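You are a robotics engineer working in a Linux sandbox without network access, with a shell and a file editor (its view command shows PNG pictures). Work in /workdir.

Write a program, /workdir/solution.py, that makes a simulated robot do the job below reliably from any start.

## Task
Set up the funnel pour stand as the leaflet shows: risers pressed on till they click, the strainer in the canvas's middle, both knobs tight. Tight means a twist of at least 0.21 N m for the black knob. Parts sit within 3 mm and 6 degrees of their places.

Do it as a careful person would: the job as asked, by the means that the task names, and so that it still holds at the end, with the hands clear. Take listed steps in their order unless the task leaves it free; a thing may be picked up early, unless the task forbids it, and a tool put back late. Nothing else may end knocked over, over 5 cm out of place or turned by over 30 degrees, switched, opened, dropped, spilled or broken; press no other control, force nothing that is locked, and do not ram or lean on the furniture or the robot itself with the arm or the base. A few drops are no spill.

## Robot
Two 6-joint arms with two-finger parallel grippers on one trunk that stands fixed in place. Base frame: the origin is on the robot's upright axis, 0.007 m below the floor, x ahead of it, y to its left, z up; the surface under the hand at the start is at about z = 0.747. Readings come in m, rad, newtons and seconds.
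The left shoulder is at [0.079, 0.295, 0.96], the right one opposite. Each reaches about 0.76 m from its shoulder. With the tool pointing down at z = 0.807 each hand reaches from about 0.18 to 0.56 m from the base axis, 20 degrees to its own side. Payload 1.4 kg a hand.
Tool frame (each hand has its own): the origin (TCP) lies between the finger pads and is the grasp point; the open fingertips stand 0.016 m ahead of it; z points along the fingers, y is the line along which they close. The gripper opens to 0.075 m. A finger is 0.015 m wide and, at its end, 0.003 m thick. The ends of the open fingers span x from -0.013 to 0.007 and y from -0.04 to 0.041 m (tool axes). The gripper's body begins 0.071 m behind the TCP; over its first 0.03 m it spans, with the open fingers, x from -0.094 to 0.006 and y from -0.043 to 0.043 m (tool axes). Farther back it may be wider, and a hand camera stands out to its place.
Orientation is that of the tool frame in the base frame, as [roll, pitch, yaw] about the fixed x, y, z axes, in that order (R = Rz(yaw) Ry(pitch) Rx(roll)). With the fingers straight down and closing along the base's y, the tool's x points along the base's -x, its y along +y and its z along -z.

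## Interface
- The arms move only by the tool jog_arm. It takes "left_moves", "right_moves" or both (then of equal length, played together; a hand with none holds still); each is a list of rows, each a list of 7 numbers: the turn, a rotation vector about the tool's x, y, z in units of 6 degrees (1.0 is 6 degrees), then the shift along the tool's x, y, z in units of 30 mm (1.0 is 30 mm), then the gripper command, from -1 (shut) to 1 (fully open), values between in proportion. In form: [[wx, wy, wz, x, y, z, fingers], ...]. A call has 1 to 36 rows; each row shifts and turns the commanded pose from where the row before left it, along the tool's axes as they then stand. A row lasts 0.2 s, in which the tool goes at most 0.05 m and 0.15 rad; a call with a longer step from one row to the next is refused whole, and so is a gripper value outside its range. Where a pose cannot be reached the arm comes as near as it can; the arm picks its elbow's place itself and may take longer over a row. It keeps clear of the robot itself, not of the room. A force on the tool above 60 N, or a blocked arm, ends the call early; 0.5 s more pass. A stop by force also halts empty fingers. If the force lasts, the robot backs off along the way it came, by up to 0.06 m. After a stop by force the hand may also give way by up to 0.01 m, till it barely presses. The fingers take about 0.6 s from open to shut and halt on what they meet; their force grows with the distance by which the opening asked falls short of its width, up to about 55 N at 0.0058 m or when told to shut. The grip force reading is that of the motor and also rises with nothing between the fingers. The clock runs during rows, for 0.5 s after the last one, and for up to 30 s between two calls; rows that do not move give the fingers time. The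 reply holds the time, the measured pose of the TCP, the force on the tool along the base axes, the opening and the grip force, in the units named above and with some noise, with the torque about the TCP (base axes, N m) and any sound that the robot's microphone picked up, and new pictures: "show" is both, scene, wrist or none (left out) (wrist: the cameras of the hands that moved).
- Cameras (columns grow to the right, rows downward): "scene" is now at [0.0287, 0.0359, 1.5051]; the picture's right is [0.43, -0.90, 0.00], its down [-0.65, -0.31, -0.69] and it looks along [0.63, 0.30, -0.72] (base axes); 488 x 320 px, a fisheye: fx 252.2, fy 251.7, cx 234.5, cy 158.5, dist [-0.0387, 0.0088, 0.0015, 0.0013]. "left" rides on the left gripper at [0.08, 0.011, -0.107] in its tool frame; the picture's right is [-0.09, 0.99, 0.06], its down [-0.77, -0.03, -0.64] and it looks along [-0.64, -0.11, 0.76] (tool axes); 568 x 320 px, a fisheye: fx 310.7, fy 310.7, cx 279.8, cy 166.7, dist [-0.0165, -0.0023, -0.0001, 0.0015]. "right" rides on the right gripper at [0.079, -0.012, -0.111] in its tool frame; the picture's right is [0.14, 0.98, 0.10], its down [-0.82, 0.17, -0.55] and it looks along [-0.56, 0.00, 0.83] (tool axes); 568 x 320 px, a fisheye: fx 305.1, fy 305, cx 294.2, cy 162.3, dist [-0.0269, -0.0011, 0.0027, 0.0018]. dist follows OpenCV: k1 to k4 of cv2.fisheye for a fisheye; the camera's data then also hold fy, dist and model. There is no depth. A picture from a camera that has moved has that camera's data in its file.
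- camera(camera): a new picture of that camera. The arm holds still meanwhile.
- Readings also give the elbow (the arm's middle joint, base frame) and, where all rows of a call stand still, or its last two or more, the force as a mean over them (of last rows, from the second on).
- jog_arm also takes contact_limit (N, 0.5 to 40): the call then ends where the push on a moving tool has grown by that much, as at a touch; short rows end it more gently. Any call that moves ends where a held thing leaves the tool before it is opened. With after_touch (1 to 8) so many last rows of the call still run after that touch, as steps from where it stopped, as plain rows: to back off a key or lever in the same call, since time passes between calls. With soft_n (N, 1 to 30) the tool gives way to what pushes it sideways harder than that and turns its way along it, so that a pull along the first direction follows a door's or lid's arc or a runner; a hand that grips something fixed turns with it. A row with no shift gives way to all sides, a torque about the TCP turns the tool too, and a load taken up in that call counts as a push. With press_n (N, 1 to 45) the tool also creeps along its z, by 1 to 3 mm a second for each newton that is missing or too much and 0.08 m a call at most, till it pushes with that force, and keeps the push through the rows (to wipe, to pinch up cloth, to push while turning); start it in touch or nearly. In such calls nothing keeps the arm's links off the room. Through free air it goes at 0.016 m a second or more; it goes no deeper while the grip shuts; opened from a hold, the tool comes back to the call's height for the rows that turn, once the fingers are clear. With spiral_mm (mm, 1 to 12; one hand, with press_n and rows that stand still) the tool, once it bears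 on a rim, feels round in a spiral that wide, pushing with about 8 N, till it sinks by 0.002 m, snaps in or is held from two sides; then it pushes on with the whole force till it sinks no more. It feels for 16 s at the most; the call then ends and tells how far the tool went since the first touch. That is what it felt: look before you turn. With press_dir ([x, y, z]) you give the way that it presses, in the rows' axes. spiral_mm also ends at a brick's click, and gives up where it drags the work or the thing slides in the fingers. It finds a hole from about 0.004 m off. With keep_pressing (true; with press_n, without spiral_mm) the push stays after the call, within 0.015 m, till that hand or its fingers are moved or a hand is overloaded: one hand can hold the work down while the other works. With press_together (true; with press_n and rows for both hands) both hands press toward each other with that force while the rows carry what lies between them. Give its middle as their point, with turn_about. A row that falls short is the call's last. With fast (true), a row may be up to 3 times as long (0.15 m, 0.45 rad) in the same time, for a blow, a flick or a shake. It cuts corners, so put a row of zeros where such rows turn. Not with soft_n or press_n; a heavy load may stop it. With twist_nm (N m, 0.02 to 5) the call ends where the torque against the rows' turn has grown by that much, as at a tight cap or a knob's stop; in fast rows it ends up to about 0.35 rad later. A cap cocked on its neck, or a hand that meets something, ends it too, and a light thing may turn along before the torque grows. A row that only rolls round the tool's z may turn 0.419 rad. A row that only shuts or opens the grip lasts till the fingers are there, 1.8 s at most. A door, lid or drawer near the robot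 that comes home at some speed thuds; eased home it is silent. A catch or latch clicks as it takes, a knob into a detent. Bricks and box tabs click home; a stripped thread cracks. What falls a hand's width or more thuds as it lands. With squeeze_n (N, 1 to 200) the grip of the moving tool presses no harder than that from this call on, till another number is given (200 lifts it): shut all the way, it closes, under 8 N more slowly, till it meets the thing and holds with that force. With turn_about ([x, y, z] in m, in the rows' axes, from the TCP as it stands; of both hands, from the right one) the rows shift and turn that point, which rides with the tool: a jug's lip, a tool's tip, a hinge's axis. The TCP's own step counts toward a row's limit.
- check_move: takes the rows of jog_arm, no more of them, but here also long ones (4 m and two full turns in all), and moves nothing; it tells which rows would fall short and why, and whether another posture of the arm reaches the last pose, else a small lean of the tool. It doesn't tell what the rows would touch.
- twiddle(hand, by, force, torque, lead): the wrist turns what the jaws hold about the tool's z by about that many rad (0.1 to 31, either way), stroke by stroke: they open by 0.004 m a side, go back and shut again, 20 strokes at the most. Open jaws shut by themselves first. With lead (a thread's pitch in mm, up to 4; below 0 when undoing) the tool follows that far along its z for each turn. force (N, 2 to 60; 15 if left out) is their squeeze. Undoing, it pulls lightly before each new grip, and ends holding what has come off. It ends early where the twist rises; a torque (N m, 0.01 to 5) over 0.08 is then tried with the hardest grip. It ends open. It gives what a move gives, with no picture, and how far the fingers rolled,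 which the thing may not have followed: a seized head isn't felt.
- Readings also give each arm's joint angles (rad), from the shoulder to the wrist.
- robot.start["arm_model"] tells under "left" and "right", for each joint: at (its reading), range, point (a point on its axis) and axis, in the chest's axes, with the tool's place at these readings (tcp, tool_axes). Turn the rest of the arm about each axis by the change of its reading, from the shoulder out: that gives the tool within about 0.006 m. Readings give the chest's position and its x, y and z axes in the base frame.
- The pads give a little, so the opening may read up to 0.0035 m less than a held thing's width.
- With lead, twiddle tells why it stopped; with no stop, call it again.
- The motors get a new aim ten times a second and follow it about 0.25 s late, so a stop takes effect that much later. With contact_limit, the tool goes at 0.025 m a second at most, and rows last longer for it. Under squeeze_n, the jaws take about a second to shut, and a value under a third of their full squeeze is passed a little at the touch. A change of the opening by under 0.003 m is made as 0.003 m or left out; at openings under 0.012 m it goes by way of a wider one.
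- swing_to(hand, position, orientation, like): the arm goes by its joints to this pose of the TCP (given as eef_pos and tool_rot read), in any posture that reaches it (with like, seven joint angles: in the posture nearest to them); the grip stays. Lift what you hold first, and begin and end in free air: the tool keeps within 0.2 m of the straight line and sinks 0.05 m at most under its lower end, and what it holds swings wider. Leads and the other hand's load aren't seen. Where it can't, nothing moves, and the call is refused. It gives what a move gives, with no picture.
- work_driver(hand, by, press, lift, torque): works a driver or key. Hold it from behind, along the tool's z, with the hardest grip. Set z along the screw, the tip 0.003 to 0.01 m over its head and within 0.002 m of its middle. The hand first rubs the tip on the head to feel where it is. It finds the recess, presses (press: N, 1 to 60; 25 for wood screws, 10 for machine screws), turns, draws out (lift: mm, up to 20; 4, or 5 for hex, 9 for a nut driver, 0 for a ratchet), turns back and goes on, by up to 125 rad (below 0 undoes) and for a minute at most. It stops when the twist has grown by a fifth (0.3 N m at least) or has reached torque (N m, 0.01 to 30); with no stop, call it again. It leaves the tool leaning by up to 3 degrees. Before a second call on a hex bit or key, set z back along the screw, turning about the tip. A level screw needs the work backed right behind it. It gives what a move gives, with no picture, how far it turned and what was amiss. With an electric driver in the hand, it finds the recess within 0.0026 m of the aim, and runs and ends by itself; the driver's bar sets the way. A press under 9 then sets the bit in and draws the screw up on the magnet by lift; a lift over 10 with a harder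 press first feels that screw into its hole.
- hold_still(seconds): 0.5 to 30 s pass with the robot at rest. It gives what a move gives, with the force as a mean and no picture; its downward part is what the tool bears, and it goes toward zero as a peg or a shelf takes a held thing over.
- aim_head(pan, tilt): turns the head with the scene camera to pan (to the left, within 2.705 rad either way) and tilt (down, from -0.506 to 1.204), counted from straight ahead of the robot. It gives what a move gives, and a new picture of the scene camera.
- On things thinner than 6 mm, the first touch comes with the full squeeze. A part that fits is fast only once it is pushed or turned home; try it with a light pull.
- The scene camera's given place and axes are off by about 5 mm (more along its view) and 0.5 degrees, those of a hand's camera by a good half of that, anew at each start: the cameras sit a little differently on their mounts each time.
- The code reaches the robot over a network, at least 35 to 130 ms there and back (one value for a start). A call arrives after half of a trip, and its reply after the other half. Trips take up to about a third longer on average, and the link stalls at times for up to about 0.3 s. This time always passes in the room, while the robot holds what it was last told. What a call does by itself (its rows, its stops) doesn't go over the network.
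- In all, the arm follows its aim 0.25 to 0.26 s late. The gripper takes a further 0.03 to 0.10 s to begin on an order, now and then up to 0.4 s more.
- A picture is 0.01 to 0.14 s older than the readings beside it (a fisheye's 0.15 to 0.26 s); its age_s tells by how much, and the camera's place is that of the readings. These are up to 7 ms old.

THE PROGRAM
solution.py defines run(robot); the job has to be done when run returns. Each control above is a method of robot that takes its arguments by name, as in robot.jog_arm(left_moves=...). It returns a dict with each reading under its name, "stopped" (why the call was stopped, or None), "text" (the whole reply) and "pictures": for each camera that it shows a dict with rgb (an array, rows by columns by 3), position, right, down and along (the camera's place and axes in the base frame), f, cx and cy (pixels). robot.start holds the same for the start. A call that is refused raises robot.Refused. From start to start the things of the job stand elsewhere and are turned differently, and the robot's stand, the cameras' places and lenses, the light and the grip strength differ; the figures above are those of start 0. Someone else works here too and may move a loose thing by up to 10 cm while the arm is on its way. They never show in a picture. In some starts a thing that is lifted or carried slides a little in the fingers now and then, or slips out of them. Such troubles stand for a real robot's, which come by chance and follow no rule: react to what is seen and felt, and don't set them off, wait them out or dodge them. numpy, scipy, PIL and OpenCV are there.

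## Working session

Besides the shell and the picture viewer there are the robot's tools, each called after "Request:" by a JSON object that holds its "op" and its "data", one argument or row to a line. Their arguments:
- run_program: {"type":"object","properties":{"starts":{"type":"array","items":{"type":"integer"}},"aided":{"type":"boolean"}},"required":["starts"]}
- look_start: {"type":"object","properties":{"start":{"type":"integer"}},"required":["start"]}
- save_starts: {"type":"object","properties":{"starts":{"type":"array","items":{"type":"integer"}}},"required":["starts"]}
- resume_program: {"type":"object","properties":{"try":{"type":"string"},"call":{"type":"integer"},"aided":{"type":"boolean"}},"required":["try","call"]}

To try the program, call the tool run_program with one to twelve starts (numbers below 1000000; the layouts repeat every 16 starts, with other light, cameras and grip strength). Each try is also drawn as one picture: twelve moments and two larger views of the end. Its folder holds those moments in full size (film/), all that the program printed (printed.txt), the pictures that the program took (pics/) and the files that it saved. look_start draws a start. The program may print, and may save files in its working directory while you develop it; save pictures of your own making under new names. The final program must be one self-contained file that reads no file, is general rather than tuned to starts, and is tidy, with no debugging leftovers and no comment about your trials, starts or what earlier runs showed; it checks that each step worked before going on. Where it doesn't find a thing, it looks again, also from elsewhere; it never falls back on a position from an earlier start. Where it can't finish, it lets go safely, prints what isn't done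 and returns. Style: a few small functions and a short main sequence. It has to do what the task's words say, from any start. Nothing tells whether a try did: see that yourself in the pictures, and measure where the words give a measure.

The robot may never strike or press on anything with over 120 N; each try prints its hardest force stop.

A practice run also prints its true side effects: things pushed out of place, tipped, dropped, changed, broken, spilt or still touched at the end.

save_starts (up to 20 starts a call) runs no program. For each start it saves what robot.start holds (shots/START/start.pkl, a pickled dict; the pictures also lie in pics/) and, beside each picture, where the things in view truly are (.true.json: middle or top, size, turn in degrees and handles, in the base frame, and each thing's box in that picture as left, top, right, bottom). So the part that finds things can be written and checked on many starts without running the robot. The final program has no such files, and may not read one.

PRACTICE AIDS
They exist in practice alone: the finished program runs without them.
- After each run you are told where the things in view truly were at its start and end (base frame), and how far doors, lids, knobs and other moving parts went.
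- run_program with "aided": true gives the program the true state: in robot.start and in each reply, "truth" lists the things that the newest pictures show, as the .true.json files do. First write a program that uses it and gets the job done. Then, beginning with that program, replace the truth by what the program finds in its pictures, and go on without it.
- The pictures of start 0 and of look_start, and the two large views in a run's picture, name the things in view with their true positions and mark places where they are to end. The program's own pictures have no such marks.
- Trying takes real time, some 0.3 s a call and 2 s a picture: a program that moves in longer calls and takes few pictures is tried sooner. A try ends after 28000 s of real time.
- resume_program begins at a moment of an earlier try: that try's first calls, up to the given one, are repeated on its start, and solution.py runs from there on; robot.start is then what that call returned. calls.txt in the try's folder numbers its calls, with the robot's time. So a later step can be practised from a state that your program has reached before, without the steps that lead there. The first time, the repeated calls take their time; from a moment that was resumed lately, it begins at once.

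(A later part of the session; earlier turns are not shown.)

```bash
cd /workdir && cat src/c_models.py src/e_bench.py
```

```text
# ---------------------------------------------------------------- the robot's shape and joints

FINGER_OUTLINE = np.array([(6.0, 23.1, -63), (8.2, 22.3, -52.7), (7.6, 6.35, -12.9), (7.4, 1.8, 13.4),
                           (5.5, 0.05, 16.85), (-7.15, -0.45, 13.3), (-41.7, 1.2, -27.4)])
FINGER_TIP = np.array([(7, 0, 16), (7, 2, 16), (-7, 0, 15), (-7, 2, 15), (7, 2, -65), (7, 14, -65), (-74, 2, -65)])
FINGER_ROOT = np.array([(7.5, 1, -12), (7.5, 6, -12), (8, 23, -53), (8, 23, -70), (8, 3, -70), (-40, 3, -70)])
FINGERS = {side: Shape([piece * [1, side, 1] for piece in (FINGER_TIP, FINGER_ROOT)]) for side in (1, -1)}
SLIDE = Shape([box((-94, -18), 58, (-90, -60)), box((-20, 8), (-60, 0), (-80, -61))])
LINKS = [Shape([box((-100, -20), 40, (-30, 270))], step=1000), Shape([box((-80, 36), 38, (-36, 110))], step=1000),
         Shape([box((-80, -8), 36, (-200, -80)), box((0, 100), 30, (-136, -95))], step=1000), Shape([box(36, 40, (0, 300))], step=1000)]

# Balls (x, y, z, radius) that fill the moving parts, for keeping clear of things.
FINGER_BALLS = MM * np.array([(5, 1, 14, 2), (-5, 1, 13, 2), (3.5, 1, 4, 3.5), (-11, 1, 4, 3.5), (2, 2, -8, 5),
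                              (-10, 2, -8, 5), (-20, 2, -8, 5), (0, 5, -22, 7), (-16, 4, -22, 6), (-31, 3, -22, 6),
                              (-2, 8, -38, 10), (-24, 7, -38, 9), (-44, 4, -38, 8), (-4, 12, -56, 12),
                              (-30, 11, -56, 11), (-58, 9, -56, 10), (-84, 6, -66, 10)])
HAND_BALLS = MM * np.array([(x, y, -80, 15) for x in (-79, -44, -9) for y in (-31, 0, 31)]
                           + [(x, y, -70, 10) for x in (-84, -56, -28, -2) for y in (-49, 49)]
                           + [(-44, 0, z, 31) for z in (-110, -140, -170)]
                           + [(20, 0, -105, 14), (50, 0, -110, 14), (84, -12, -118, 16), (84, 12, -118, 16)])
WRIST_BALLS = MM * np.array([(0, 0, 0, 36), (-20, 0, 40, 34), (-45, 0, 74, 34)])
FOREARM_BALLS = MM * np.array([(-60, 0, z, 33) for z in (60, 110, 160, 205)])
UPPER_ARM_BALLS = MM * np.array([(0, 0, z, 38) for z in (155, 210, 264)])
TRUNK = Shape([box(172, 430, (700, 856))] + [lathe((85, 850), (85, 990), x=60, y=y, sides=12) for y in (-300, 300)], step=1000)

JOINT_LOW = np.array([-2.583, -1.535, 0.3, -1.535, 0.035, -2.059])
JOINT_HIGH = np.array([3.019, 2.059, 3.054, 1.535, 3.106, 2.059])
UPRIGHT, DOWN = np.eye(4), turn(np.pi * Y)


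def hand_blockers(tool, width):
    return [(SLIDE, tool)] + [(FINGERS[side], tool @ shift(side * width / 2 * Y)) for side in FINGERS]


def finger_outline(width):
    return Shape([], [((FINGER_OUTLINE + width / MM / 2 * Y) * [1, side, 1], X) for side in (1, -1)], step=2)


def links(side, q):
    """The poses of forearm, wrist, tool and upper arm at joint angles q, for the right (side 1) or left (-1) arm."""
    q = np.moveaxis(q, -1, 0)
    shoulder = shift(0.06, -0.3 * side, 0.96) @ spin(Z, side * q[0]) @ shift(0.02 * X) @ spin(Y, q[1])
    forearm = shoulder @ shift(0.264 * Z) @ spin(Y, q[2])
    wrist = forearm @ shift(-0.06, 0, 0.245) @ spin(Y, q[3])
    roll = wrist @ shift(0.074 * Z) @ spin(X, side * (q[4] - np.pi / 2)) @ spin(Z, side * q[5])
    return forearm, wrist, roll @ shift(0.044, 0, 0.1663), shoulder


def joint_angles(side, tool):
    """The inverse of links. A pose out of reach gives an elbow angle below its limit."""
    R = tool[..., :3, :3]
    x, y, z = np.moveaxis(tool[..., :3, 3] - R @ [0.044, 0, 0.1663] - [0.06, -0.3 * side, 0.96], -1, 0)
    bearing = np.arctan2(y, x)
    R = spin(Z, -bearing)[..., :3, :3] @ R
    pitch = np.arctan2(R[..., 0, 2], R[..., 2, 2]) % (2 * np.pi)
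    yaw, roll = -np.arcsin(R[..., 1, 2].clip(-1, 1)), np.arctan2(R[..., 1, 0], R[..., 1, 1])
    out, up = np.hypot(x, y) - 0.02 - 0.074 * np.sin(pitch), z - 0.074 * np.cos(pitch)
    upper, fore = 0.264, np.hypot(0.06, 0.245)
    bend = np.arccos(((out ** 2 + up ** 2 - upper ** 2 - fore ** 2) / (2 * upper * fore)).clip(-1, 1))
    shoulder = np.arctan2(out, up) - np.arctan2(fore * np.sin(bend), upper + fore * np.cos(bend))
    elbow = bend + np.arctan2(0.06, 0.245)
    return np.stack([side * bearing, shoulder, elbow, pitch - shoulder - elbow, np.pi / 2 + side * yaw, side * roll], -1)


def strain(q):
    """A cost that grows as joints near their limits."""
    room = np.minimum(q - JOINT_LOW, JOINT_HIGH - q)
    return np.where(room.min(axis=-1) > 0.05, np.maximum([0.25, 0.25, 0.7, 0.25, 0.25, 0.25] - room, 0) ** 2 @ [40, 40, 14, 40, 40, 40], np.inf)


# ---------------------------------------------------------------- the kit

def grips(points, tilts, depth, leans=(0,)):
    """Tool poses in a part's frame that close along its y on a point, depth ahead of the TCP."""
    return np.array([shift(np.array(point) * MM) @ spin(X, lean * DEG) @ spin(Y, tilt * DEG) @ DOWN @ shift(-depth * MM * Z)
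                     for point in points for lean in leans for tilt in tilts])


def lying(tilt, height, middle):
    """A resting pose: the part's axis tilted, with the point at `middle` along it at `height`."""
    return shift(height * MM * Z) @ spin(Y, tilt * DEG) @ shift(-middle * MM * Z)


def prised(dip):
    """The pose of a canvas in shut fingers that dip, against a level one that prises them apart."""
    tip = np.array([CANVAS_BITE - 75, 0, 17]) * MM
    return shift(tip) @ spin(Y, dip) @ shift(-tip - (CANVAS_BITE * np.sin(dip) + 17 * (np.cos(dip) - 1)) / 2 * MM * Z)


class Kind:
    """What is known of a sort of thing. `sides` counts its equal turns about its own z."""

    def __init__(self, shape, sides, rests=(UPRIGHT,), grips=None, squeeze=200):
        self.shape, self.sides, self.grips, self.squeeze = shape, sides, grips, squeeze
        self.spare, self.weight, self.foot = 0.016, 0.0, np.zeros(3)
        self.play = np.array([2 * MM, 0.7 * MM, 2 * MM, 0.015, 0.06, 0.015])
        self.spins = self.turns = spin(Z, np.arange(sides) * 2 * np.pi / sides)
        self.rests, self.steady, self.drops, self.swivel, self.sways = rests, rests[:1], self.spins, 0, []
        self.body = self.detail = shape

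    def width(self, grips):
        return np.ptp(apply(inv(grips), self.shape.corners)[..., 1], axis=-1)


ROUND = 24
PAN_FLOOR, POST_LENGTH, SPAN, PEG = 8.5, 126.0, 125.0, 42.0
PAN_FITTINGS = ([box((s * SPAN - 17, s * SPAN + 17), 17, (PAN_FLOOR, 34)) for s in (-1, 1)]
                + [lathe((4.05, PAN_FLOOR), (4.05, 18.2), x=a * PEG, y=b * PEG, sides=12) for a in (-1, 1) for b in (-1, 1)]
                + [box(60, (-95.4, -90.3), (11.6, 20))])
SOCKET_MOUTHS = [hole(14.55, 34, x=s * SPAN, sides=4) for s in (-1, 1)]
PAN_RIM = np.vstack([lathe((10, 0), (12, 17), (11, 19), x=a * 142.3, y=b * 82.8, sides=16) for a in (-1, 1) for b in (-1, 1)])
PAN_DETAIL = Shape(PAN_FITTINGS, SOCKET_MOUTHS, step=3)
PAN_BODY = Shape([*PAN_FITTINGS, box(155, 95, (0, PAN_FLOOR))]
                 + [box(*span, (0, 20)) * [s, s, 1] for s in (-1, 1) for span in ((155, (89, 95)), ((149, 155), 95))])
PAN = Kind(Shape(PAN_FITTINGS, SOCKET_MOUTHS, [PAN_RIM], step=8), 1)
STAND = Kind(Shape([box(100, 30, (0, 4)), box(100, 22, (4, 36))], [hole(10, 36, x=x) for x in (-70, 0, 70)], step=8, bold=2), 2)
LEAFLET = Kind(Shape([np.array([(x, y, z) for y in (-210, 210) for x, z in ((-67, 0), (67, 265), (67, 0))], float)], step=12), 1)
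REST = Kind(Shape([box(35, 35, (0, 50))], step=6), 4)
TRESTLE = Kind(Shape([box(84, 6, (0, 14))] + [box((x - 6, x + 6), 30, (0, 14)) for x in (-90, 90)], step=8), 2)

RISER = Kind(Shape([lathe((15, 0), (15, 30)), lathe((6.7, 30), (6.7, 36.5), (3.8, 39))], [hole(4.5, 0, -Z)]), ROUND,
             [lying(90, 15, 19.5), UPRIGHT], np.concatenate([grips([(0, 0, 18)], np.arange(-135, 136, 7.5), 7),
                                                   shift(19.5 * MM * Z) @ spin(X, [-np.pi / 2, np.pi / 2]) @ shift(-8 * MM * Z)]))
KNOB = Kind(Shape([lathe((15.8, 5), (15.8, 16), sides=8), lathe((9, 0), (9, 5))], [hole(4.1, 16), hole(4.1, 0, -Z)]), 8,
            [UPRIGHT], grips([(0, 0, 11.5)], np.arange(-67.5, 46, 7.5), 9.5), 30)
STRAINER = Kind(Shape([lathe((18.6, 0), (25.8, 24.5))]), ROUND,
                [UPRIGHT], grips([(0, 0, 24)], np.arange(-60, 53, 7.5), 5), 7)
FUNNEL = Kind(Shape([lathe((3.8, 0), (8.9, 16), (8.9, 25)), lathe((12.4, 25), (12.4, 27), (23, 51), (23, 66))]), ROUND,
              [UPRIGHT, lying(71, 14.3, 33), lying(180, 33, 33)], grips([(0, 0, 58)], np.arange(-120, 121, 7.5), 4), 30)
POST = Kind(Shape([box(9.6, 9.6, (0, POST_LENGTH)), lathe((3.7, POST_LENGTH), (3.6, 142), sides=12)], step=6), 4,
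            [lying(90, 10, 71)], np.concatenate([grips([(0, 0, 65), (0, 0, 90), (0, 0, 112)], np.arange(-130, 131, 5), 10.5),
                                              grips([(0, 0, 20), (0, 0, 40)], (-115, -90, -65, 65, 90, 115), 10.5)]))
BRIDGE = Kind(Shape([box(145, 17.8, (0, 10))], [hole(4.5, 10, x=x) for x in (-SPAN, SPAN)]
                    + [hole(9.6, 10, x=x) for x in (-56, 0, 56)], step=8, bold=3), 2,
              [shift(14 * MM * Z), UPRIGHT], np.concatenate([grips([(-66, 0, 6)], np.arange(-45, 31, 7.5), 11),
                                                             grips([(-66, 0, 6)], np.arange(-30, -7, 7.5), 11, (-10, 10, -16, 16))]))
CANVAS_BITE = 23  # by which the fingertips reach over the canvas's edge; any deeper, they would wedge its rest in the frame
CANVAS_EDGE = [shift((CANVAS_BITE - 91) * MM, y * MM, 8.5 * MM) @ spin(Z, yaw * DEG) @ spin(Y, np.pi / 2) @ spin(Z, roll * DEG)
               for y in (-10, 0, 10) for yaw in range(-30, 31, 15) for roll in (-90, 90)]
CANVAS = Kind(Shape([box(75, 75, (0, 17))], step=8), 4, [shift(36 * MM * Z)], np.array(CANVAS_EDGE), 30)
CANVAS.spins = np.array([side @ prised(dip * DEG) for side in CANVAS.spins for dip in (15, 20, 25, 30, 35)])
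CANVAS.spare, BRIDGE.foot = 0.028, -SPAN * MM * X
RISER.drops = np.array([side @ shift(abs(tilt) * 0.25 * MM * Z) @ spin(Y, tilt * DEG)
                        for side in RISER.spins for tilt in (0, -15, 15, -22.5, 22.5)])
KNOB.sways, BRIDGE.sways = spin(Z, [-0.4, -0.86]), [shift(BRIDGE.foot + 0.024 * Z) @ spin(Y, -0.1) @ shift(-BRIDGE.foot)]
PAN.body, PAN.detail, FUNNEL.detail = PAN_BODY, PAN_DETAIL, Shape(FUNNEL.shape.pieces, [hole(21.5, 66)])
POST.weight, BRIDGE.weight, CANVAS.weight = 1.2, 0.6, 0.6
POST.play = BRIDGE.play = POST.play * [0.6, 0.5, 0.6, 0.5, 0.1, 0.5]
FUNNEL.play = FUNNEL.play * [1, 1.5, 1, 3, 1.5, 3]
POST.swivel = BRIDGE.swivel = CANVAS.swivel = FUNNEL.swivel = 9
RISER.steady, FUNNEL.steady, BRIDGE.steady, CANVAS.steady = RISER.rests, FUNNEL.rests[1:2], [], []

# Colours: the lowest and highest redness, yellowness and brightness against the table.
WHITE, BLACK = ((-0.1, -0.1, -0.5), (0.16, 0.24, 2)), ((-0.1, -0.15, -3), (0.16, 0.2, -0.5))
YELLOW, WOOD = ((0.05, 0.8, -0.6), (0.4, 4, 2)), ((0.1, 0.2, -1.0), (0.6, 1.4, 0.5))
PINK, PURPLE = ((0.45, -0.2, -0.5), (1.1, 0.3, 1)), ((0.45, -1.2, -3), (2.0, -0.05, -0.3))
TEAL = (-2.5, -1.2, -3), (-0.5, -0.1, 0.2)
KIT = [("leaflet", LEAFLET, WHITE), ("drip pan", PAN, WHITE), ("canvas", CANVAS, WHITE), ("bridge", BRIDGE, WOOD),
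       ("funnel stand", STAND, WOOD), ("strainer", STRAINER, PINK), ("purple funnel", FUNNEL, PURPLE),
       ("teal funnel", FUNNEL, TEAL), *[("riser", RISER, YELLOW)] * 4, *[("post", POST, WHITE)] * 2,
       ("white funnel", FUNNEL, WHITE), *[("knob", KNOB, BLACK)] * 2]


# ---------------------------------------------------------------- the bench

FOUND, SURE = 0.32, 0.45  # the lowest scores that count as a sighting, and as a sure one
FLOORS = {PAN: PAN_FLOOR * MM, CANVAS: 17 * MM}


class Thing:
    def __init__(self, name, kind, colour):
        self.name, self.kind, self.colour = name, kind, colour
        self.pose = self.origin = None
        self.seen = self.placed = self.perched = self.badly_held = False

    @property
    def centre(self):
        return apply(self.pose, self.kind.shape.centre)


class Bench:
    """The table, what is on it and the two arms that work there."""

    def __init__(self, robot):
        self.robot, self.table, self.top, self.head_error = robot, 0.74, None, np.eye(4)
        self.things = [Thing(*entry) for entry in KIT]
        self.pan, = self.named("drip pan")
        self.setbacks, self.clicked, self.latest, self.doubts = 0, False, None, []
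        self.arms = [Arm(robot, name, self) for name in ("right", "left")]

    @property
    def holder(self):
        return next((arm for arm in self.arms if arm.held), None)

    @property
    def placed(self):
        return [thing for thing in self.things if thing.placed]

    def stand(self, *shells):
        """The pan's fittings and all that is placed on them, as one shape."""
        return joined([(thing.kind.detail, inv(self.pan.pose) @ thing.pose) for thing in self.placed], shells)

    def named(self, name):
        return [thing for thing in self.things if thing.name == name]

    def obstacles(self, *ignored):
        return [(TRUNK, UPRIGHT)] + [(t.kind.body, t.pose) for t in self.things if t not in ignored and t.pose is not None]

    def cover(self, *ignored):
        return self.obstacles(*ignored, *self.named("support"))

    def move(self, thing, pose):
        """Notes a thing's new pose; the pan and what is placed on it go together."""
        if thing.placed:
            step = pose @ inv(thing.pose)
            for other in self.things:
                other.pose = step @ other.pose if other.placed else other.pose
        thing.pose = pose

    def level(self, point):
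        """The height of what lies under a point: the table, the pan's floor or the canvas on its risers."""
        floors = [t.pose[2, 3] + FLOORS[t.kind] for t in self.things if t.placed and t.kind in FLOORS
                  and (abs(apply(inv(t.pose), point)[:2]) < t.kind.shape.half[:2]).all()]
        return max(floors, default=self.table)

    def search(self, view, thing, middle, span):
        view.others = self.cover(thing)
        level = self.table if max(span) > 0.15 else self.level(middle)
        score, pose = search(view, thing, np.r_[middle[:2], level], span)
        if pose is not None:
            pose = stud_first(view, thing, pose)
            pose[2, 3] += max(level - thing.kind.shape.bottom(pose), 0)
        return score, pose

    def use(self, arm):
        """Gets every other arm out of the way; the one that came last goes first."""
        for other in sorted(self.arms, key=lambda other: other is not self.latest):
            if other is not arm and not other.away:
                other.travel(other.parked)
        return arm

    def look_down(self, y):
        """The head's picture of the table around a line straight ahead, y to the left."""
        view = View(self.robot.aim_head(pan=1.8 * y, tilt=1.0)["pictures"]["scene"])
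        view.pose, view.blockers = self.head_error @ view.pose, [(TRUNK, shift(-0.012 * X)), *self.arms[0].body, *self.arms[1].body]
        return view

    def look_at(self, point, far, choice=0):
        """A hand's picture of a point; each choice looks from another side."""
        options = [(cost + 2 * arm.away, arm, q)
                   for arm in self.arms for q, cost in zip(*arm.outlooks(point, far, (0.4, 0.55, 0.1)[choice]))]
        if not options:
            raise Trouble("no hand can look there")
        for _ in range(choice + 1):
            _, arm, q = min(options, key=lambda option: option[0])
            options = [option for option in options if option[1] is not arm or norm(option[2] - q) > 1.0] or options
        arm.opening = arm.opening if arm.held else OPEN
        self.use(arm).travel(q)
        return arm.look()


def survey(bench, things):
    """Finds things with the head's camera."""
    bench.use(None)
    views = {y: bench.look_down(y) for y in (0.25, -0.25)}
    for thing in things:
        x, depth = (0.78, 0.15) if thing.kind is LEAFLET else (0.49, 0.32)
        found = [(*bench.search(view, thing, (x, y), (depth, 0.32)), view) for y, view in views.items()]
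        score, pose, view = max(found, key=lambda entry: entry[0])
        if thing is bench.pan:
            stripe = np.linspace((-0.05, -0.093, 0.018), (0.05, -0.093, 0.018), 9)
            pose = max(pose, pose @ spin(Z, np.pi), key=lambda p: tint(view.sample(view.rgb, view.project(apply(p, stripe))))[:, 0].mean())
        bench.move(thing, pose)
        log("survey", thing.name, score, thing.centre, thing.pose[:3, 2])
    return views


def survey_stand(bench):
    """Looks with the head whether the stand has been moved, and if so, where to."""
    bench.use(None)
    last, shape = shift(*bench.pan.pose[:2, 3], bench.table) @ heading(bench.pan.pose), bench.stand(PAN_RIM)
    view = bench.look_down(last[1, 3])
    view.others = bench.cover(*bench.placed)
    guesses = [pose for _, pose in sweep(view, shape, last @ spin(Z, np.arange(-45, 46, 3) * DEG), (0.12, 0.12), lambda points: 1 + 0 * points[..., 0])]
    pose, score = max((track(view, shape, guess, RESTING, 6) for guess in (last, *guesses)), key=lambda found: found[1])
    moved = score > FOUND and norm(gap(last, pose) * [1, 1, 0, 0, 0, 0.15]) > 0.012
    log("stand", score, track(view, shape, last, RESTING, 6)[1], gap(last, pose) * 1000, moved)
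    bench.move(bench.pan, shift(*pose[:2, 3], bench.table) @ heading(pose) if moved else last)
    return moved


def review(bench, view, thing):
    """Brings the poses of a thing's loose neighbours up to date."""
    for other in bench.things:
        if other.pose is not None and not other.placed and other is not thing and other.kind is not TRESTLE:
            if other.kind.body.distance(apply(inv(other.pose), thing.centre[None]))[0] < 0.1 + thing.kind.shape.radius / 2:
                if other.kind is LEAFLET:
                    view.others = bench.cover(other)
                    pose, score = track(view, LEAFLET.shape, other.pose, RESTING[:5] + [0.02], 20, (0.015, 0.015, 0, 0, 0, 0))
                elif view.shows(other.centre[None]).all():
                    score, pose = bench.search(view, other, other.centre, [0.06 if other.kind is FUNNEL else 0.025] * 2)
                else:
                    continue
                log("  review", other.name, score, pose is not None and (apply(pose, other.kind.shape.centre) - other.centre) * 1000)
                if score > FOUND + 0.05:
                    other.pose, other.seen = pose, True


def hunt(bench, thing):
    """Looks the table over with the hands' cameras, and takes what is most like the thing."""
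    last = bench.pan.centre if thing.pose is None else thing.centre
    spots = [np.array([x, bench.pan.centre[1] + y, bench.table]) for x in (0.34, 0.62) for y in (-0.42, -0.22, 0, 0.28)]
    best = 0.0
    for spot in sorted(spots, key=lambda spot: norm(spot - last)):
        score, pose = bench.search(bench.look_at(spot, 0.32), thing, spot, (0.17, 0.17))
        log("hunt", thing.name, spot, score, pose is not None and pose[:3, 3])
        if score > best:
            best, thing.pose = max((best, thing.pose), (score - 0.05 * (norm(pose[:3, 3] - last) > 0.15), pose), key=lambda found: found[0])
        if best > SURE:
            break


def locate(bench, thing, rounds=3, sure=SURE):
    """Finds a loose thing from close by; where it is gone, looks for it all over. Tells whether it is found."""
    for attempt in range(rounds):
        if attempt or thing.pose is None:
            hunt(bench, thing)
        for choice in range(3):
            before = thing.centre
            view = bench.look_at(before, 0.2 + 0.6 * thing.kind.shape.radius, choice)
            review(bench, view, thing)
            score, pose = bench.search(view, thing, before, (0.025, 0.025))
            if score < SURE:
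                score, pose = max((score, pose), bench.search(view, thing, before, (0.12, 0.12)), key=lambda found: found[0])
            log("locate", thing.name, score, pose is not None and ((apply(pose, thing.kind.shape.centre) - before) * 1000, pose[:3, 2]))
            if score > FOUND:
                thing.pose = pose
                if norm(thing.centre - before) < 0.035 and (score > sure - 0.03 * choice or attempt):
                    return True
            elif choice:
                break
    thing.pose = None
    return False


def sight_pan(bench, view):
    guess, slack = bench.pan.pose, [0.02] * 3 + [0.1] * 3
    rough = max((fit([view], PAN.shape, move @ guess, slack, widths=(8, 5, 2.5, 1.3))
                 for move in slide(view, PAN.shape, guess, 44, 3)), key=lambda found: found[1])
    return fit([view], PAN_DETAIL, rough[0], slack, widths=(3, 2, 1.3))


def calibrate(bench):
    """Finds each arm's joint errors, its camera's seat and the pan's pose from pictures of the pan."""
    first, sightings = bench.pan.pose, []
    spread = np.r_[0.008, 0.008, 0.008, 0.01, np.tile([0.015, 0.015, 0.012, 0.05, 0.03, 0.06, 0.007, 0.007, 0.007], 2)]

    def misfit(x):
        values = x * spread
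        bench.pan.pose = nudged(first, np.r_[values[:3], 0, 0, values[3]])
        bench.arms[0].error, bench.arms[1].error = values[4:13], values[13:]
        return np.concatenate([x] + [weight @ gap(arm.frames(q)[2] @ arm.mount @ seen, bench.pan.pose) for arm, q, seen, weight in sightings])

    x = np.zeros(len(spread))
    for arm in bench.arms:
        choices, cost = bench.use(arm).outlooks(bench.pan.centre, 0.29)
        apart, views = np.full(len(choices), 2.0), []
        while len(views) < 8 and sum(s[0] is arm for s in sightings) < 5:
            goal = choices[np.argmax(apart - 0.3 * cost)]
            apart = np.minimum(apart, norm(choices - goal, axis=1))
            arm.travel(goal)
            view = arm.look()
            pose, score, info = sight_pan(bench, view)
            if score > 0.45:
                noise = 4 * inv(info + np.eye(6)) + np.diag([0.8 * MM] * 3 + [0.3 * DEG] * 3) ** 2
                sightings.append((arm, arm.q, inv(view.pose) @ pose, np.linalg.cholesky(inv(noise)).T))
            log("sight", arm.name, score, gap(pose, bench.pan.pose) * 1000)
            view.pose, view.blockers = arm.given_mount, []
            views.append(view)
            seat = fit(views, finger_outline(OPEN), np.eye(4), [0.003] * 3 + [0.004] * 3, widths=(12, 8, 5, 2.5, 1.3))[0]
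            arm.mount = inv(seat) @ arm.given_mount
            x = least_squares(misfit, x).x
            misfit(x)
            bench.table = bench.pan.pose[2, 3]
        if sum(s[0] is arm for s in sightings) < 3:
            return False
    log("calibrated", x, misfit(x)[len(x):].std(), bench.pan.pose[:3, 3])
    return True


def take_stock(bench):
    """Finds everything, and ties arms and cameras to the pan, which has to lie still meanwhile."""
    for _ in range(4):
        for thing in bench.things:
            thing.pose = None
        survey(bench, bench.things)
        seen = bench.pan.pose
        if calibrate(bench):
            known = bench.pan.pose
            survey(bench, [bench.pan])
            if norm(gap(seen, bench.pan.pose)[:2]) < 0.012:
                break
    else:
        raise Trouble("the hands' cameras don't find the drip pan")
    bench.head_error = shift(gap(seen, known)[:3])
    for thing in bench.things:
        thing.pose = bench.head_error @ thing.pose
        thing.pose[2, 3] = bench.table + min(thing.kind.rests, key=lambda rest: abs(rest[2, 2] - thing.pose[2, 2]))[2, 3]
    bench.pan.pose, bench.pan.seen, bench.pan.placed = known, True, True
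    for thing in bench.things:
        if not thing.seen and thing.kind.grips is not None:
            locate(bench, thing, 2)
    for name, kind in ("canvas", REST), ("bridge", TRESTLE):
        part, = bench.named(name)
        if part.pose is None:
            raise Trouble("the %s isn't to be found" % name)
        bench.things.append(Thing("support", kind, WOOD))
        bench.things[-1].pose = part.pose @ inv(part.kind.rests[0])
    sides = ConvexHull([t.centre[:2] for t in bench.things if t.pose is not None]).equations
    spots = np.mgrid[0.2:0.7:0.02, -0.6:0.6:0.02, 1:2].reshape(3, -1).T
    spots = spots[(spots @ sides.T).max(axis=1) < 0] * [1, 1, bench.table]
    bench.top = spots[BRIDGE.shape.distance(apply(inv(part.pose), spots)) > 0.045, :2]
```

```bash
cd /workdir && cat src/f_plan.py src/g_hands.py
```

```text
# ---------------------------------------------------------------- choosing how to hold and pass a part

BACK, LIFT = 0.04, 0.04
PASS_COST = 6.0
PINCHES = np.concatenate([spin(Z, yaw * DEG) @ grips([(0, 0, 4)], np.arange(-60, 61, 2.5), depth, (0, -15, 15))
                          for yaw in range(0, 360, 10) for depth in (11, 14)])
RAKES = np.array([spin(Z, yaw * DEG) @ spin(Y, tilt * DEG) @ DOWN @ spin(Z, roll * DEG) @ shift(-0.016 * Z)
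                  for yaw in range(-16, 17, 4) for tilt in range(-70, -20, 2) for roll in range(-90, 91, 10)])
SIGHT_LINE = np.linspace((0.06, 0, -0.11), (0.016, 0, -0.022), 5)  # from the camera to a part, as the hand comes near


def handholds(arm, thing, pose, turns, grips, upright=2.0, sways=()):
    """For each grip on a thing at a pose: the lowest cost over the thing's turns, and that tool pose."""
    tools = pose @ turns[:, None] @ grips
    cost = upright * (1 + tools[..., 2, 2]) + 8 * tools[..., 2, 1] ** 2 + 40 * (1 - turns[:, None, 2, 2])
    cost[(tools[..., 2, 2] > 0.01) | (tools[..., 2, :] @ [-0.04, 0, -0.08, 1] < arm.bench.table + 0.03)] = np.inf
    opening = np.broadcast_to(np.minimum(thing.kind.width(grips) + thing.kind.spare, OPEN), cost.shape)
    swayed = [pose @ (turns @ sway)[:, None] @ grips for sway in sways]
    for moved in tools, tools @ shift(-BACK * Z), shift(LIFT * Z) @ tools, *swayed:
        fine = np.isfinite(cost)
        cost[fine] += arm.effort(moved[fine], opening[fine], thing) * (1 if moved is tools else 0.4)
    fine = np.isfinite(cost)
    cost[fine] += 6 * (distance(arm.bench.cover(thing), apply(tools[fine], SIGHT_LINE), 0.01).min(axis=1) < 5 * MM)
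    return cost.min(axis=0), tools[cost.argmin(axis=0), np.arange(len(grips))]


def blindness(kind, grips):
    """A cost for grips with which the hand's camera doesn't look down on the upright part's foot."""
    x, _, z = (apply(inv(grips), kind.foot[None])[:, 0] - [0.08, 0, -0.11]).T
    aside = np.maximum(abs(np.arctan2(-x, z) - 35 * DEG) - 15 * DEG, 0)
    flat = np.maximum(np.arccos(grips[:, 2, :3] @ [0.57, 0, -0.82]) - 42 * DEG, 0)
    return np.where(aside < 12 * DEG, 50 * aside ** 2 + 25 * flat ** 3, np.inf)


def awkwardness(bench, thing):
    if thing.pose is None:
        return np.inf
    return min(handholds(arm, thing, thing.pose, thing.kind.spins, thing.kind.grips)[0].min() for arm in bench.arms)


def pinches(bench, thing):
    """The handiest of all fingertip grips on a thing, for when no proper grip reaches it."""
    places = apply(thing.pose, np.outer([0.012, 0.065, 0.115], Z)) if thing.kind is POST else [thing.centre]
    tips = np.concatenate([inv(thing.pose) @ shift(place) @ PINCHES for place in places])
    tips = tips[thing.kind.width(tips) < thing.kind.width(tips).min() + 0.012]
    cost = np.minimum(*(handholds(arm, thing, thing.pose, UPRIGHT[None], tips)[0] for arm in bench.arms))
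    return tips[np.argsort(cost)[:min(5, (cost < 35).sum())]]


def free_spots(bench, thing):
    """Resting poses for a thing on clear parts of the table, well apart."""
    shape, spots = thing.kind.shape, np.insert(bench.top, 2, bench.table + 0.01, axis=1)
    worth = distance(bench.obstacles(thing), spots, shape.radius + 0.05) - 0.1 * abs(spots[:, 0] - 0.4) - 0.03 * abs(spots[:, 1])
    ways = [spin(Z, yaw * DEG) @ rest for rest in thing.kind.steady for yaw in range(0, 30 if rest is UPRIGHT else 360, 30)]
    poses = []
    for _ in range(12):
        spot = spots[worth.argmax()] - 0.01 * Z
        worth[norm(spots - spot, axis=1) < 0.07] = -np.inf
        poses += [shift(spot) @ way for way in ways]
    poses = np.reshape(poses, (-1, 4, 4))
    return poses[distance(bench.obstacles(thing), apply(poses, shape.points[::5]), 0.02).min(axis=1) > 0.016]


def plan(bench, thing, goal):
    """The first leg of the easiest way to the goal: arm, grip, the tool's pose for it, the thing's next pose and whether that is the goal."""
    def both(poses, turns, **options):
        found = [handholds(arm, thing, pose, turns, grips, **options) for pose in poses for arm in bench.arms]
        return [np.reshape(x, (len(poses), 2, *x[0].shape)) for x in zip(*found)]

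    kind, holder = thing.kind, bench.holder
    extra = [inv(holder.hold)] if holder else pinches(bench, thing) if thing.badly_held else []
    off_trestle = kind is BRIDGE and thing.pose[2, 3] < bench.table + 7 * MM
    grips = np.array([*(shift(3.5 * MM * off_trestle * Z) @ kind.grips), *extra])
    (take,), (grasps,) = both(thing.pose[None], kind.spins)
    take += bench.setbacks * np.random.default_rng(bench.setbacks).random(take.shape)  # a retry takes another grip
    if holder:
        take[:], take[bench.arms.index(holder), -1] = np.inf, 0
    put, tools = both(goal[None], kind.spins, upright=60.0 if kind is RISER else 2.0, sways=kind.sways)
    put += blindness(kind, grips)
    if thing.badly_held and len(kind.steady):
        put[..., len(kind.grips):] = np.inf
    spots = free_spots(bench, thing)
    if (take + put).min() > take.min() + put.min() + PASS_COST and len(spots):
        retake, (drop, drop_tools) = both(spots, kind.spins)[0], both(spots, kind.drops)
        retake[..., len(kind.grips):] = np.inf
        tools = np.concatenate([tools, drop_tools])
        for _ in range(3):
            onward = (retake + put.min(axis=0)).min(axis=(1, 2), keepdims=True)
            put = np.concatenate([put[:1], drop + onward + PASS_COST])
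    spot, arm, grip = np.unravel_index((take + put).argmin(), put.shape)
    log("plan", thing.name, "take", take.min(axis=1), "put", put[0].min(axis=1), "total", (take + put).min(), "spot", spot, "arm", arm, "grip", grip,
        take[arm, grip], grasps[arm, grip][:3, 2], tools[spot, arm, grip][:3, 2], tools[spot, arm, grip][:3, 3])
    if not np.isfinite((take + put).min()):
        raise Trouble("no hand can bring the %s to its place" % thing.name)
    return bench.arms[arm], grips[grip], grasps[arm, grip], tools[spot, arm, grip] @ inv(grips[grip]), spot == 0


# ---------------------------------------------------------------- taking, carrying and letting go

TOO_LOW = 8 * MM  # a part that sinks so far below its seat has missed it
STANDING = [0.01, 0.01, 0.004, 0.008, 0.008, 0.03]  # how far the stand may differ from where it was last seen


def refit(arm, thing, reach):
    view = arm.look()
    view.others = arm.bench.cover(thing)
    pose, score = track(view, thing.kind.shape, thing.pose, RESTING, reach)
    log("refit", thing.name, score, gap(thing.pose, pose) * 1000)
    if score < FOUND - 0.025 * min(arm.bench.setbacks + (reach < 20), 3):
        raise Trouble("the %s isn't where it was seen" % thing.name)
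    thing.pose = stud_first(view, thing, pose)
    if thing.pose is not pose:
        raise Trouble("the post lies the other way round")
    return view


def feel_table(arm, thing, approach, view):
    """Touches the table beside a thing, and moves the thing's pose along the line of sight onto that level."""
    shape = thing.kind.shape
    arm.touch(thing.pose @ approach, 0.02)
    rise = finger_outline(arm.opening).bottom(arm.tool) - shape.bottom(thing.pose)
    log("table", rise * 1000, (finger_outline(arm.opening).bottom(arm.tool) - arm.bench.table) * 1000)
    sight = view.pose[:3, 3] - thing.centre
    thing.pose = fit([view], shape, shift(rise * sight / sight[2]) @ thing.pose, np.multiply(RESTING, [1, 1, 0.1, 0.5, 0.5, 1]))[0]


def pick(arm, thing, grip, grasp):
    """Closes in on a thing by sight, grips it and lifts it."""
    kind, bottom = thing.kind, thing.kind.shape.bottom(thing.pose)
    thing.pose, thing.perched = nearest(thing.pose @ kind.turns, grasp @ inv(grip)), False
    approach, arm.opening = inv(thing.pose) @ grasp, min(kind.width(grip) + kind.spare, OPEN)
    arm.bench.use(arm).travel(arm.joints(grasp @ shift(-BACK * Z)))
    for reach, steps in (40, (0.034, 0.028)), (12, (0.018, 0.01)):
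        view = refit(arm, thing, reach)
        for back in steps:
            arm.move(thing.pose @ approach @ shift(-back * Z))
    if finger_outline(arm.opening).bottom(grasp) - 7 * MM < bottom < arm.bench.table + 0.01 and grasp[2, 0] > -0.65:
        feel_table(arm, thing, approach, view)
    arm.settle(thing.pose @ approach)
    miss = gap(UPRIGHT, inv(arm.tool) @ thing.pose @ approach)
    log("at grasp", miss * 1000)
    arm.grip(0, kind.squeeze)
    log("gripped", kind.width(grip), arm.width)
    if not -0.007 < arm.width - kind.width(grip) < kind.spare - 0.009:
        raise Trouble("the fingers missed the %s" % thing.name)
    arm.held, arm.hold = thing, nudged(UPRIGHT, miss * [1, 0, 1, 0, 1, 0]) @ inv(grip)
    thing.origin = arm.tool @ arm.hold
    arm.move(shift(LIFT * Z) @ thing.pose @ approach)


def rake(bench, thing):
    """Draws a thing that no grip reaches nearer, with the shut fingertips laid over its far edge."""
    def drawn(tools):
        tips = tools @ shift(0.016 * Z)
        tips[..., :3, :3] = turn(0.15 * np.cross(Z, out))[:3, :3] @ tips[..., :3, :3]
        return shift(-0.045 * out) @ tips @ shift(-0.016 * Z)

    arm, half = bench.arms[int(thing.centre[1] > 0)], thing.kind.shape.half
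    out = arm.outward(thing.centre)
    reaches = np.concatenate([frame(out, np.cross(Z, out), Z, k * half[0] * out + 0.8 * half[2] * Z) @ RAKES for k in (1.5, 1.1, 0.5)])
    tools = shift(thing.centre) @ reaches
    stops = tools, shift(0.03 * Z) @ tools, drawn(tools), shift(LIFT * Z) @ drawn(tools)
    cost = np.repeat([0, 5, 15], len(RAKES)) + 5 * tools[:, 2, 2] + sum(arm.effort(T, 0, thing) for T in stops)
    best = reaches[cost.argmin()]
    log("rake", cost.min(), cost.argmin() // len(RAKES), best[:3, 2], best[:3, 0], arm.joints(shift(thing.centre) @ best))
    if not np.isfinite(cost.min()):
        raise Trouble("no hand reaches the %s" % thing.name)
    arm.opening = 0.03
    bench.use(arm).travel(arm.joints(shift(thing.centre + 0.03 * Z) @ best))
    refit(arm, thing, 40)
    arm.grip(0, 10)
    arm.settle(shift(thing.centre + 0.012 * Z) @ best, 2 * NEAR)
    arm.touch(shift(thing.centre) @ best, half[2])
    arm.move(drawn(arm.tool), 0.006)
    arm.move(shift(LIFT * Z) @ arm.tool)
    thing.pose = shift(-0.035 * out) @ thing.pose
    log("raked", rel(thing))


def let_go(arm):
    """Takes the load off the arm, opens a little and draws back."""
    arm.push(arm.q)
    thing, arm.held = arm.held, None
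    thing.pose = arm.tool @ arm.hold
    arm.grip(arm.width + 0.014)
    arm.move(arm.tool @ shift(-BACK * Z))


def set_down(arm, pose):
    arm.bench.use(arm).travel(arm.joints(shift(LIFT * Z) @ pose @ inv(arm.hold)))
    arm.look()
    arm.move(shift(0.012 * Z) @ pose @ inv(arm.hold))
    arm.touch(pose @ inv(arm.hold), 0.02)
    let_go(arm)


def find_stand(bench, view, wide):
    """The pan's pose in a hand's picture, going by all that is placed on it, and a score."""
    last, view.others = bench.pan.pose, bench.cover(*bench.placed)
    level = shift(*last[:2, 3], bench.table if wide else last[2, 3]) @ heading(last)
    pose, score = track(view, bench.stand(), level, STANDING, 12, (0.014 * wide, 0.014 * wide, 0, 0, 0, 0))
    log("anchor", score, gap(level, pose) * 1000)
    return pose, score


def watch(arm):
    """Brings the other hand's camera to where it sees the held part across the holding hand's line of sight."""
    def penalty(sights):
        alongside, swivel_hidden = (sights @ own) ** 4, np.maximum(0.55 - abs(sights @ arm.tool[:3, 1]), 0) ** 2
        return 8 * alongside * (thing.kind is not CANVAS) + 25 * swivel_hidden * (thing.kind is POST)

    thing, helper, view = arm.held, arm.other, arm.other.view
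    shape, foot = thing.kind.shape, apply(thing.pose, thing.kind.foot)
    own = unit(foot - apply(arm.tool, arm.mount[:3, 3]))
    q, cost = helper.outlooks(thing.centre - 0.02 * Z, 0.24 + 0.5 * shape.radius, 0.7, penalty)
    apart = helper.room(q, OPEN, 0.1, arm.body, 0)[0].min(axis=1) > 0.06 + 0.015 * (arm.bench.setbacks % 2)
    q, cost = np.vstack([q[apart][:80], helper.parked]), np.r_[cost[apart][:80], 100]
    points = apply(thing.pose, shape.points[::1 + len(shape.points) // 40])
    for i, tool in enumerate(helper.frames(q)[2]):
        view.pose, view.blockers, view.others = tool @ helper.mount, hand_blockers(tool, OPEN) + arm.body, arm.bench.cover(thing)
        cost[i] += 8 * np.average(~view.shows(points), weights=1 / (0.03 + norm(points - foot, axis=1)))
    log("watch", len(q), cost.argmin(), cost.min(), cost[0], unit(foot - apply(helper.frames(q[cost.argmin()])[2], helper.mount[:3, 3])) @ arm.tool[:3, 1])
    helper.opening = OPEN
    helper.travel(q[min(np.argsort(cost)[:8], key=lambda i: cost[i] + 3 * helper.way_to(q[i])[0])])


def swivelled(hold, angle):
    return shift(0.01 * Z) @ spin(Y, angle) @ shift(-0.01 * Z) @ hold


def find_held(arm, view, swivel):
    """The pose and score of the held part in the other hand's picture; it may have swivelled in the fingers by so many degrees."""
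    view.others = arm.bench.cover(arm.held)
    slack = (np.kron(np.eye(2), arm.tool[:3, :3]) * [0.005, 0.005, 0.005, 0.012, 0.03, 0.012]).T
    guesses = [arm.tool @ swivelled(arm.hold, degrees * DEG) for degrees in range(-swivel, swivel + 1, 3)]
    return max((track(view, arm.held.kind.shape, guess, slack, 14) for guess in guesses), key=lambda found: found[1])


def sight(arm, wide=False):
    """Finds how the held part stands to the stand. One camera leaves the depth open, so both hands' lines of sight are crossed.

    Tells whether the other hand saw the part."""
    def cross_in(view, pan, part, doubt):
        place, eye = apply(inv(pan), np.array([apply(part, kind.foot), view.pose[:3, 3]]))
        places.append(place)
        weights.append(inv(np.eye(3) + 50 * np.outer(unit(place - eye), unit(place - eye)) + pan[:3, :3].T @ doubt @ pan[:3, :3]))
        foot = np.linalg.solve(sum(weights), sum(w @ p for w, p in zip(weights, places)))
        bench.move(bench.pan, shift(apply(arm.tool @ arm.hold, kind.foot)) @ bearing @ shift(-foot))
        log("   cross", place * 1000, unit(place - eye), (foot - place) @ weights[-1] @ (foot - place) * 1e6, rel(arm.held))

    bench, kind, axes, places, weights = arm.bench, arm.held.kind, arm.tool[:3, :3], [], []
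    view = arm.other.look()
    pan, found = find_stand(bench, view, wide)
    part, score = find_held(arm, view, kind.swivel)
    if score < FOUND < found:
        part, score = find_held(arm, view, 5 * kind.swivel)
    log("side", score, gap(arm.hold, inv(arm.tool) @ part) * 1000)
    if min(found, score) > FOUND:
        arm.hold = swivelled(arm.hold, rotvec(heading(pan) @ inv(pan) @ part @ inv(arm.held.pose)) @ axes[:, 1])
        bearing = heading(arm.tool @ arm.hold @ inv(part) @ pan)
        cross_in(view, pan, part, 0 * axes)
    view, crossed = arm.look(), bool(places)
    pan, found = find_stand(bench, view, wide and not crossed)
    if found > FOUND:
        bearing = bearing if crossed else heading(pan)
        cross_in(view, pan, arm.held.pose, (kind is CANVAS) * axes * [30, 0, 30] @ axes.T)
    if not places:
        raise Trouble("the stand isn't where it was seen")
    return crossed


def over(arm, seat, height=0.0):
    """The tool's pose that has the held part at a height over a seat on the stand."""
    return arm.bench.pan.pose @ shift(height * Z) @ seat @ inv(arm.hold)


def off_seat(arm, seat):
    foot = shift(arm.held.kind.foot)
    return gap(seat @ foot, inv(arm.bench.pan.pose) @ arm.tool @ arm.hold @ foot)


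def line_up(arm, seat, height):
    """Brings the held part to a height over its seat, steering by sight."""
    arm.travel(arm.joints(over(arm, seat, height + 0.015)))
    watch(arm)
    for attempt in range(5):
        sight(arm, attempt == 0)
        miss = off_seat(arm, seat)
        log("line", miss * 1000)
        if attempt and norm(miss[:2]) < 0.002 + attempt * MM and miss[2] < height + 0.008:
            return
        arm.settle(over(arm, seat, height), NEAR * [1.5, 1.5, 2, 0.7, 0.7, 1])
    raise Trouble("the %s doesn't get over its place" % arm.held.name)


def tap(arm, seat, offset=(0, 0, 0)):
    """Lowers the held part toward its seat. Returns the height at which it bears."""
    arm.touch(shift(offset) @ over(arm, seat), TOO_LOW)
    log("felt", np.multiply(offset, 1000), off_seat(arm, seat) * 1000, rel(arm.held))
    return off_seat(arm, seat)[2]


def is_seated(bench, thing, seat):
    """Looks whether a part that was let go sits in its place; if it sits close by, notes where."""
    seat = nearest(seat @ thing.kind.turns, inv(bench.pan.pose) @ thing.pose)
    shape, thing.pose, thing.placed = thing.kind.shape, bench.pan.pose @ seat, False
    for choice in range(3):
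        view = bench.look_at(thing.centre, 0.18 + 0.7 * shape.radius, choice)
        pan, found = find_stand(bench, view, True)
        if found < FOUND:
            continue
        bench.move(bench.pan, pan)
        view.others, place = bench.cover(thing), pan @ seat
        exact = fit([view], shape, place, [0.4 * MM] * 3 + [0.003] * 3, widths=(2, 1.3))[1]
        pose, score = track(view, shape, place, [0.01, 0.01, 0.002, 0.02, 0.02, 0.1], 20)
        worst = norm(apply(pose, shape.corners) - apply(place, shape.corners), axis=1).max()
        log("check", thing.name, exact, score, worst * 1000, gap(place, pose) * 1000, rel(thing))
        if score > FOUND and (norm(gap(place, pose)[:2]) > 1.8 * MM if thing.kind is STRAINER else worst > 6 * MM and score > exact + 0.1):
            thing.pose, thing.perched = pose, True
            return False
        if score > FOUND:
            return True
    return False
```

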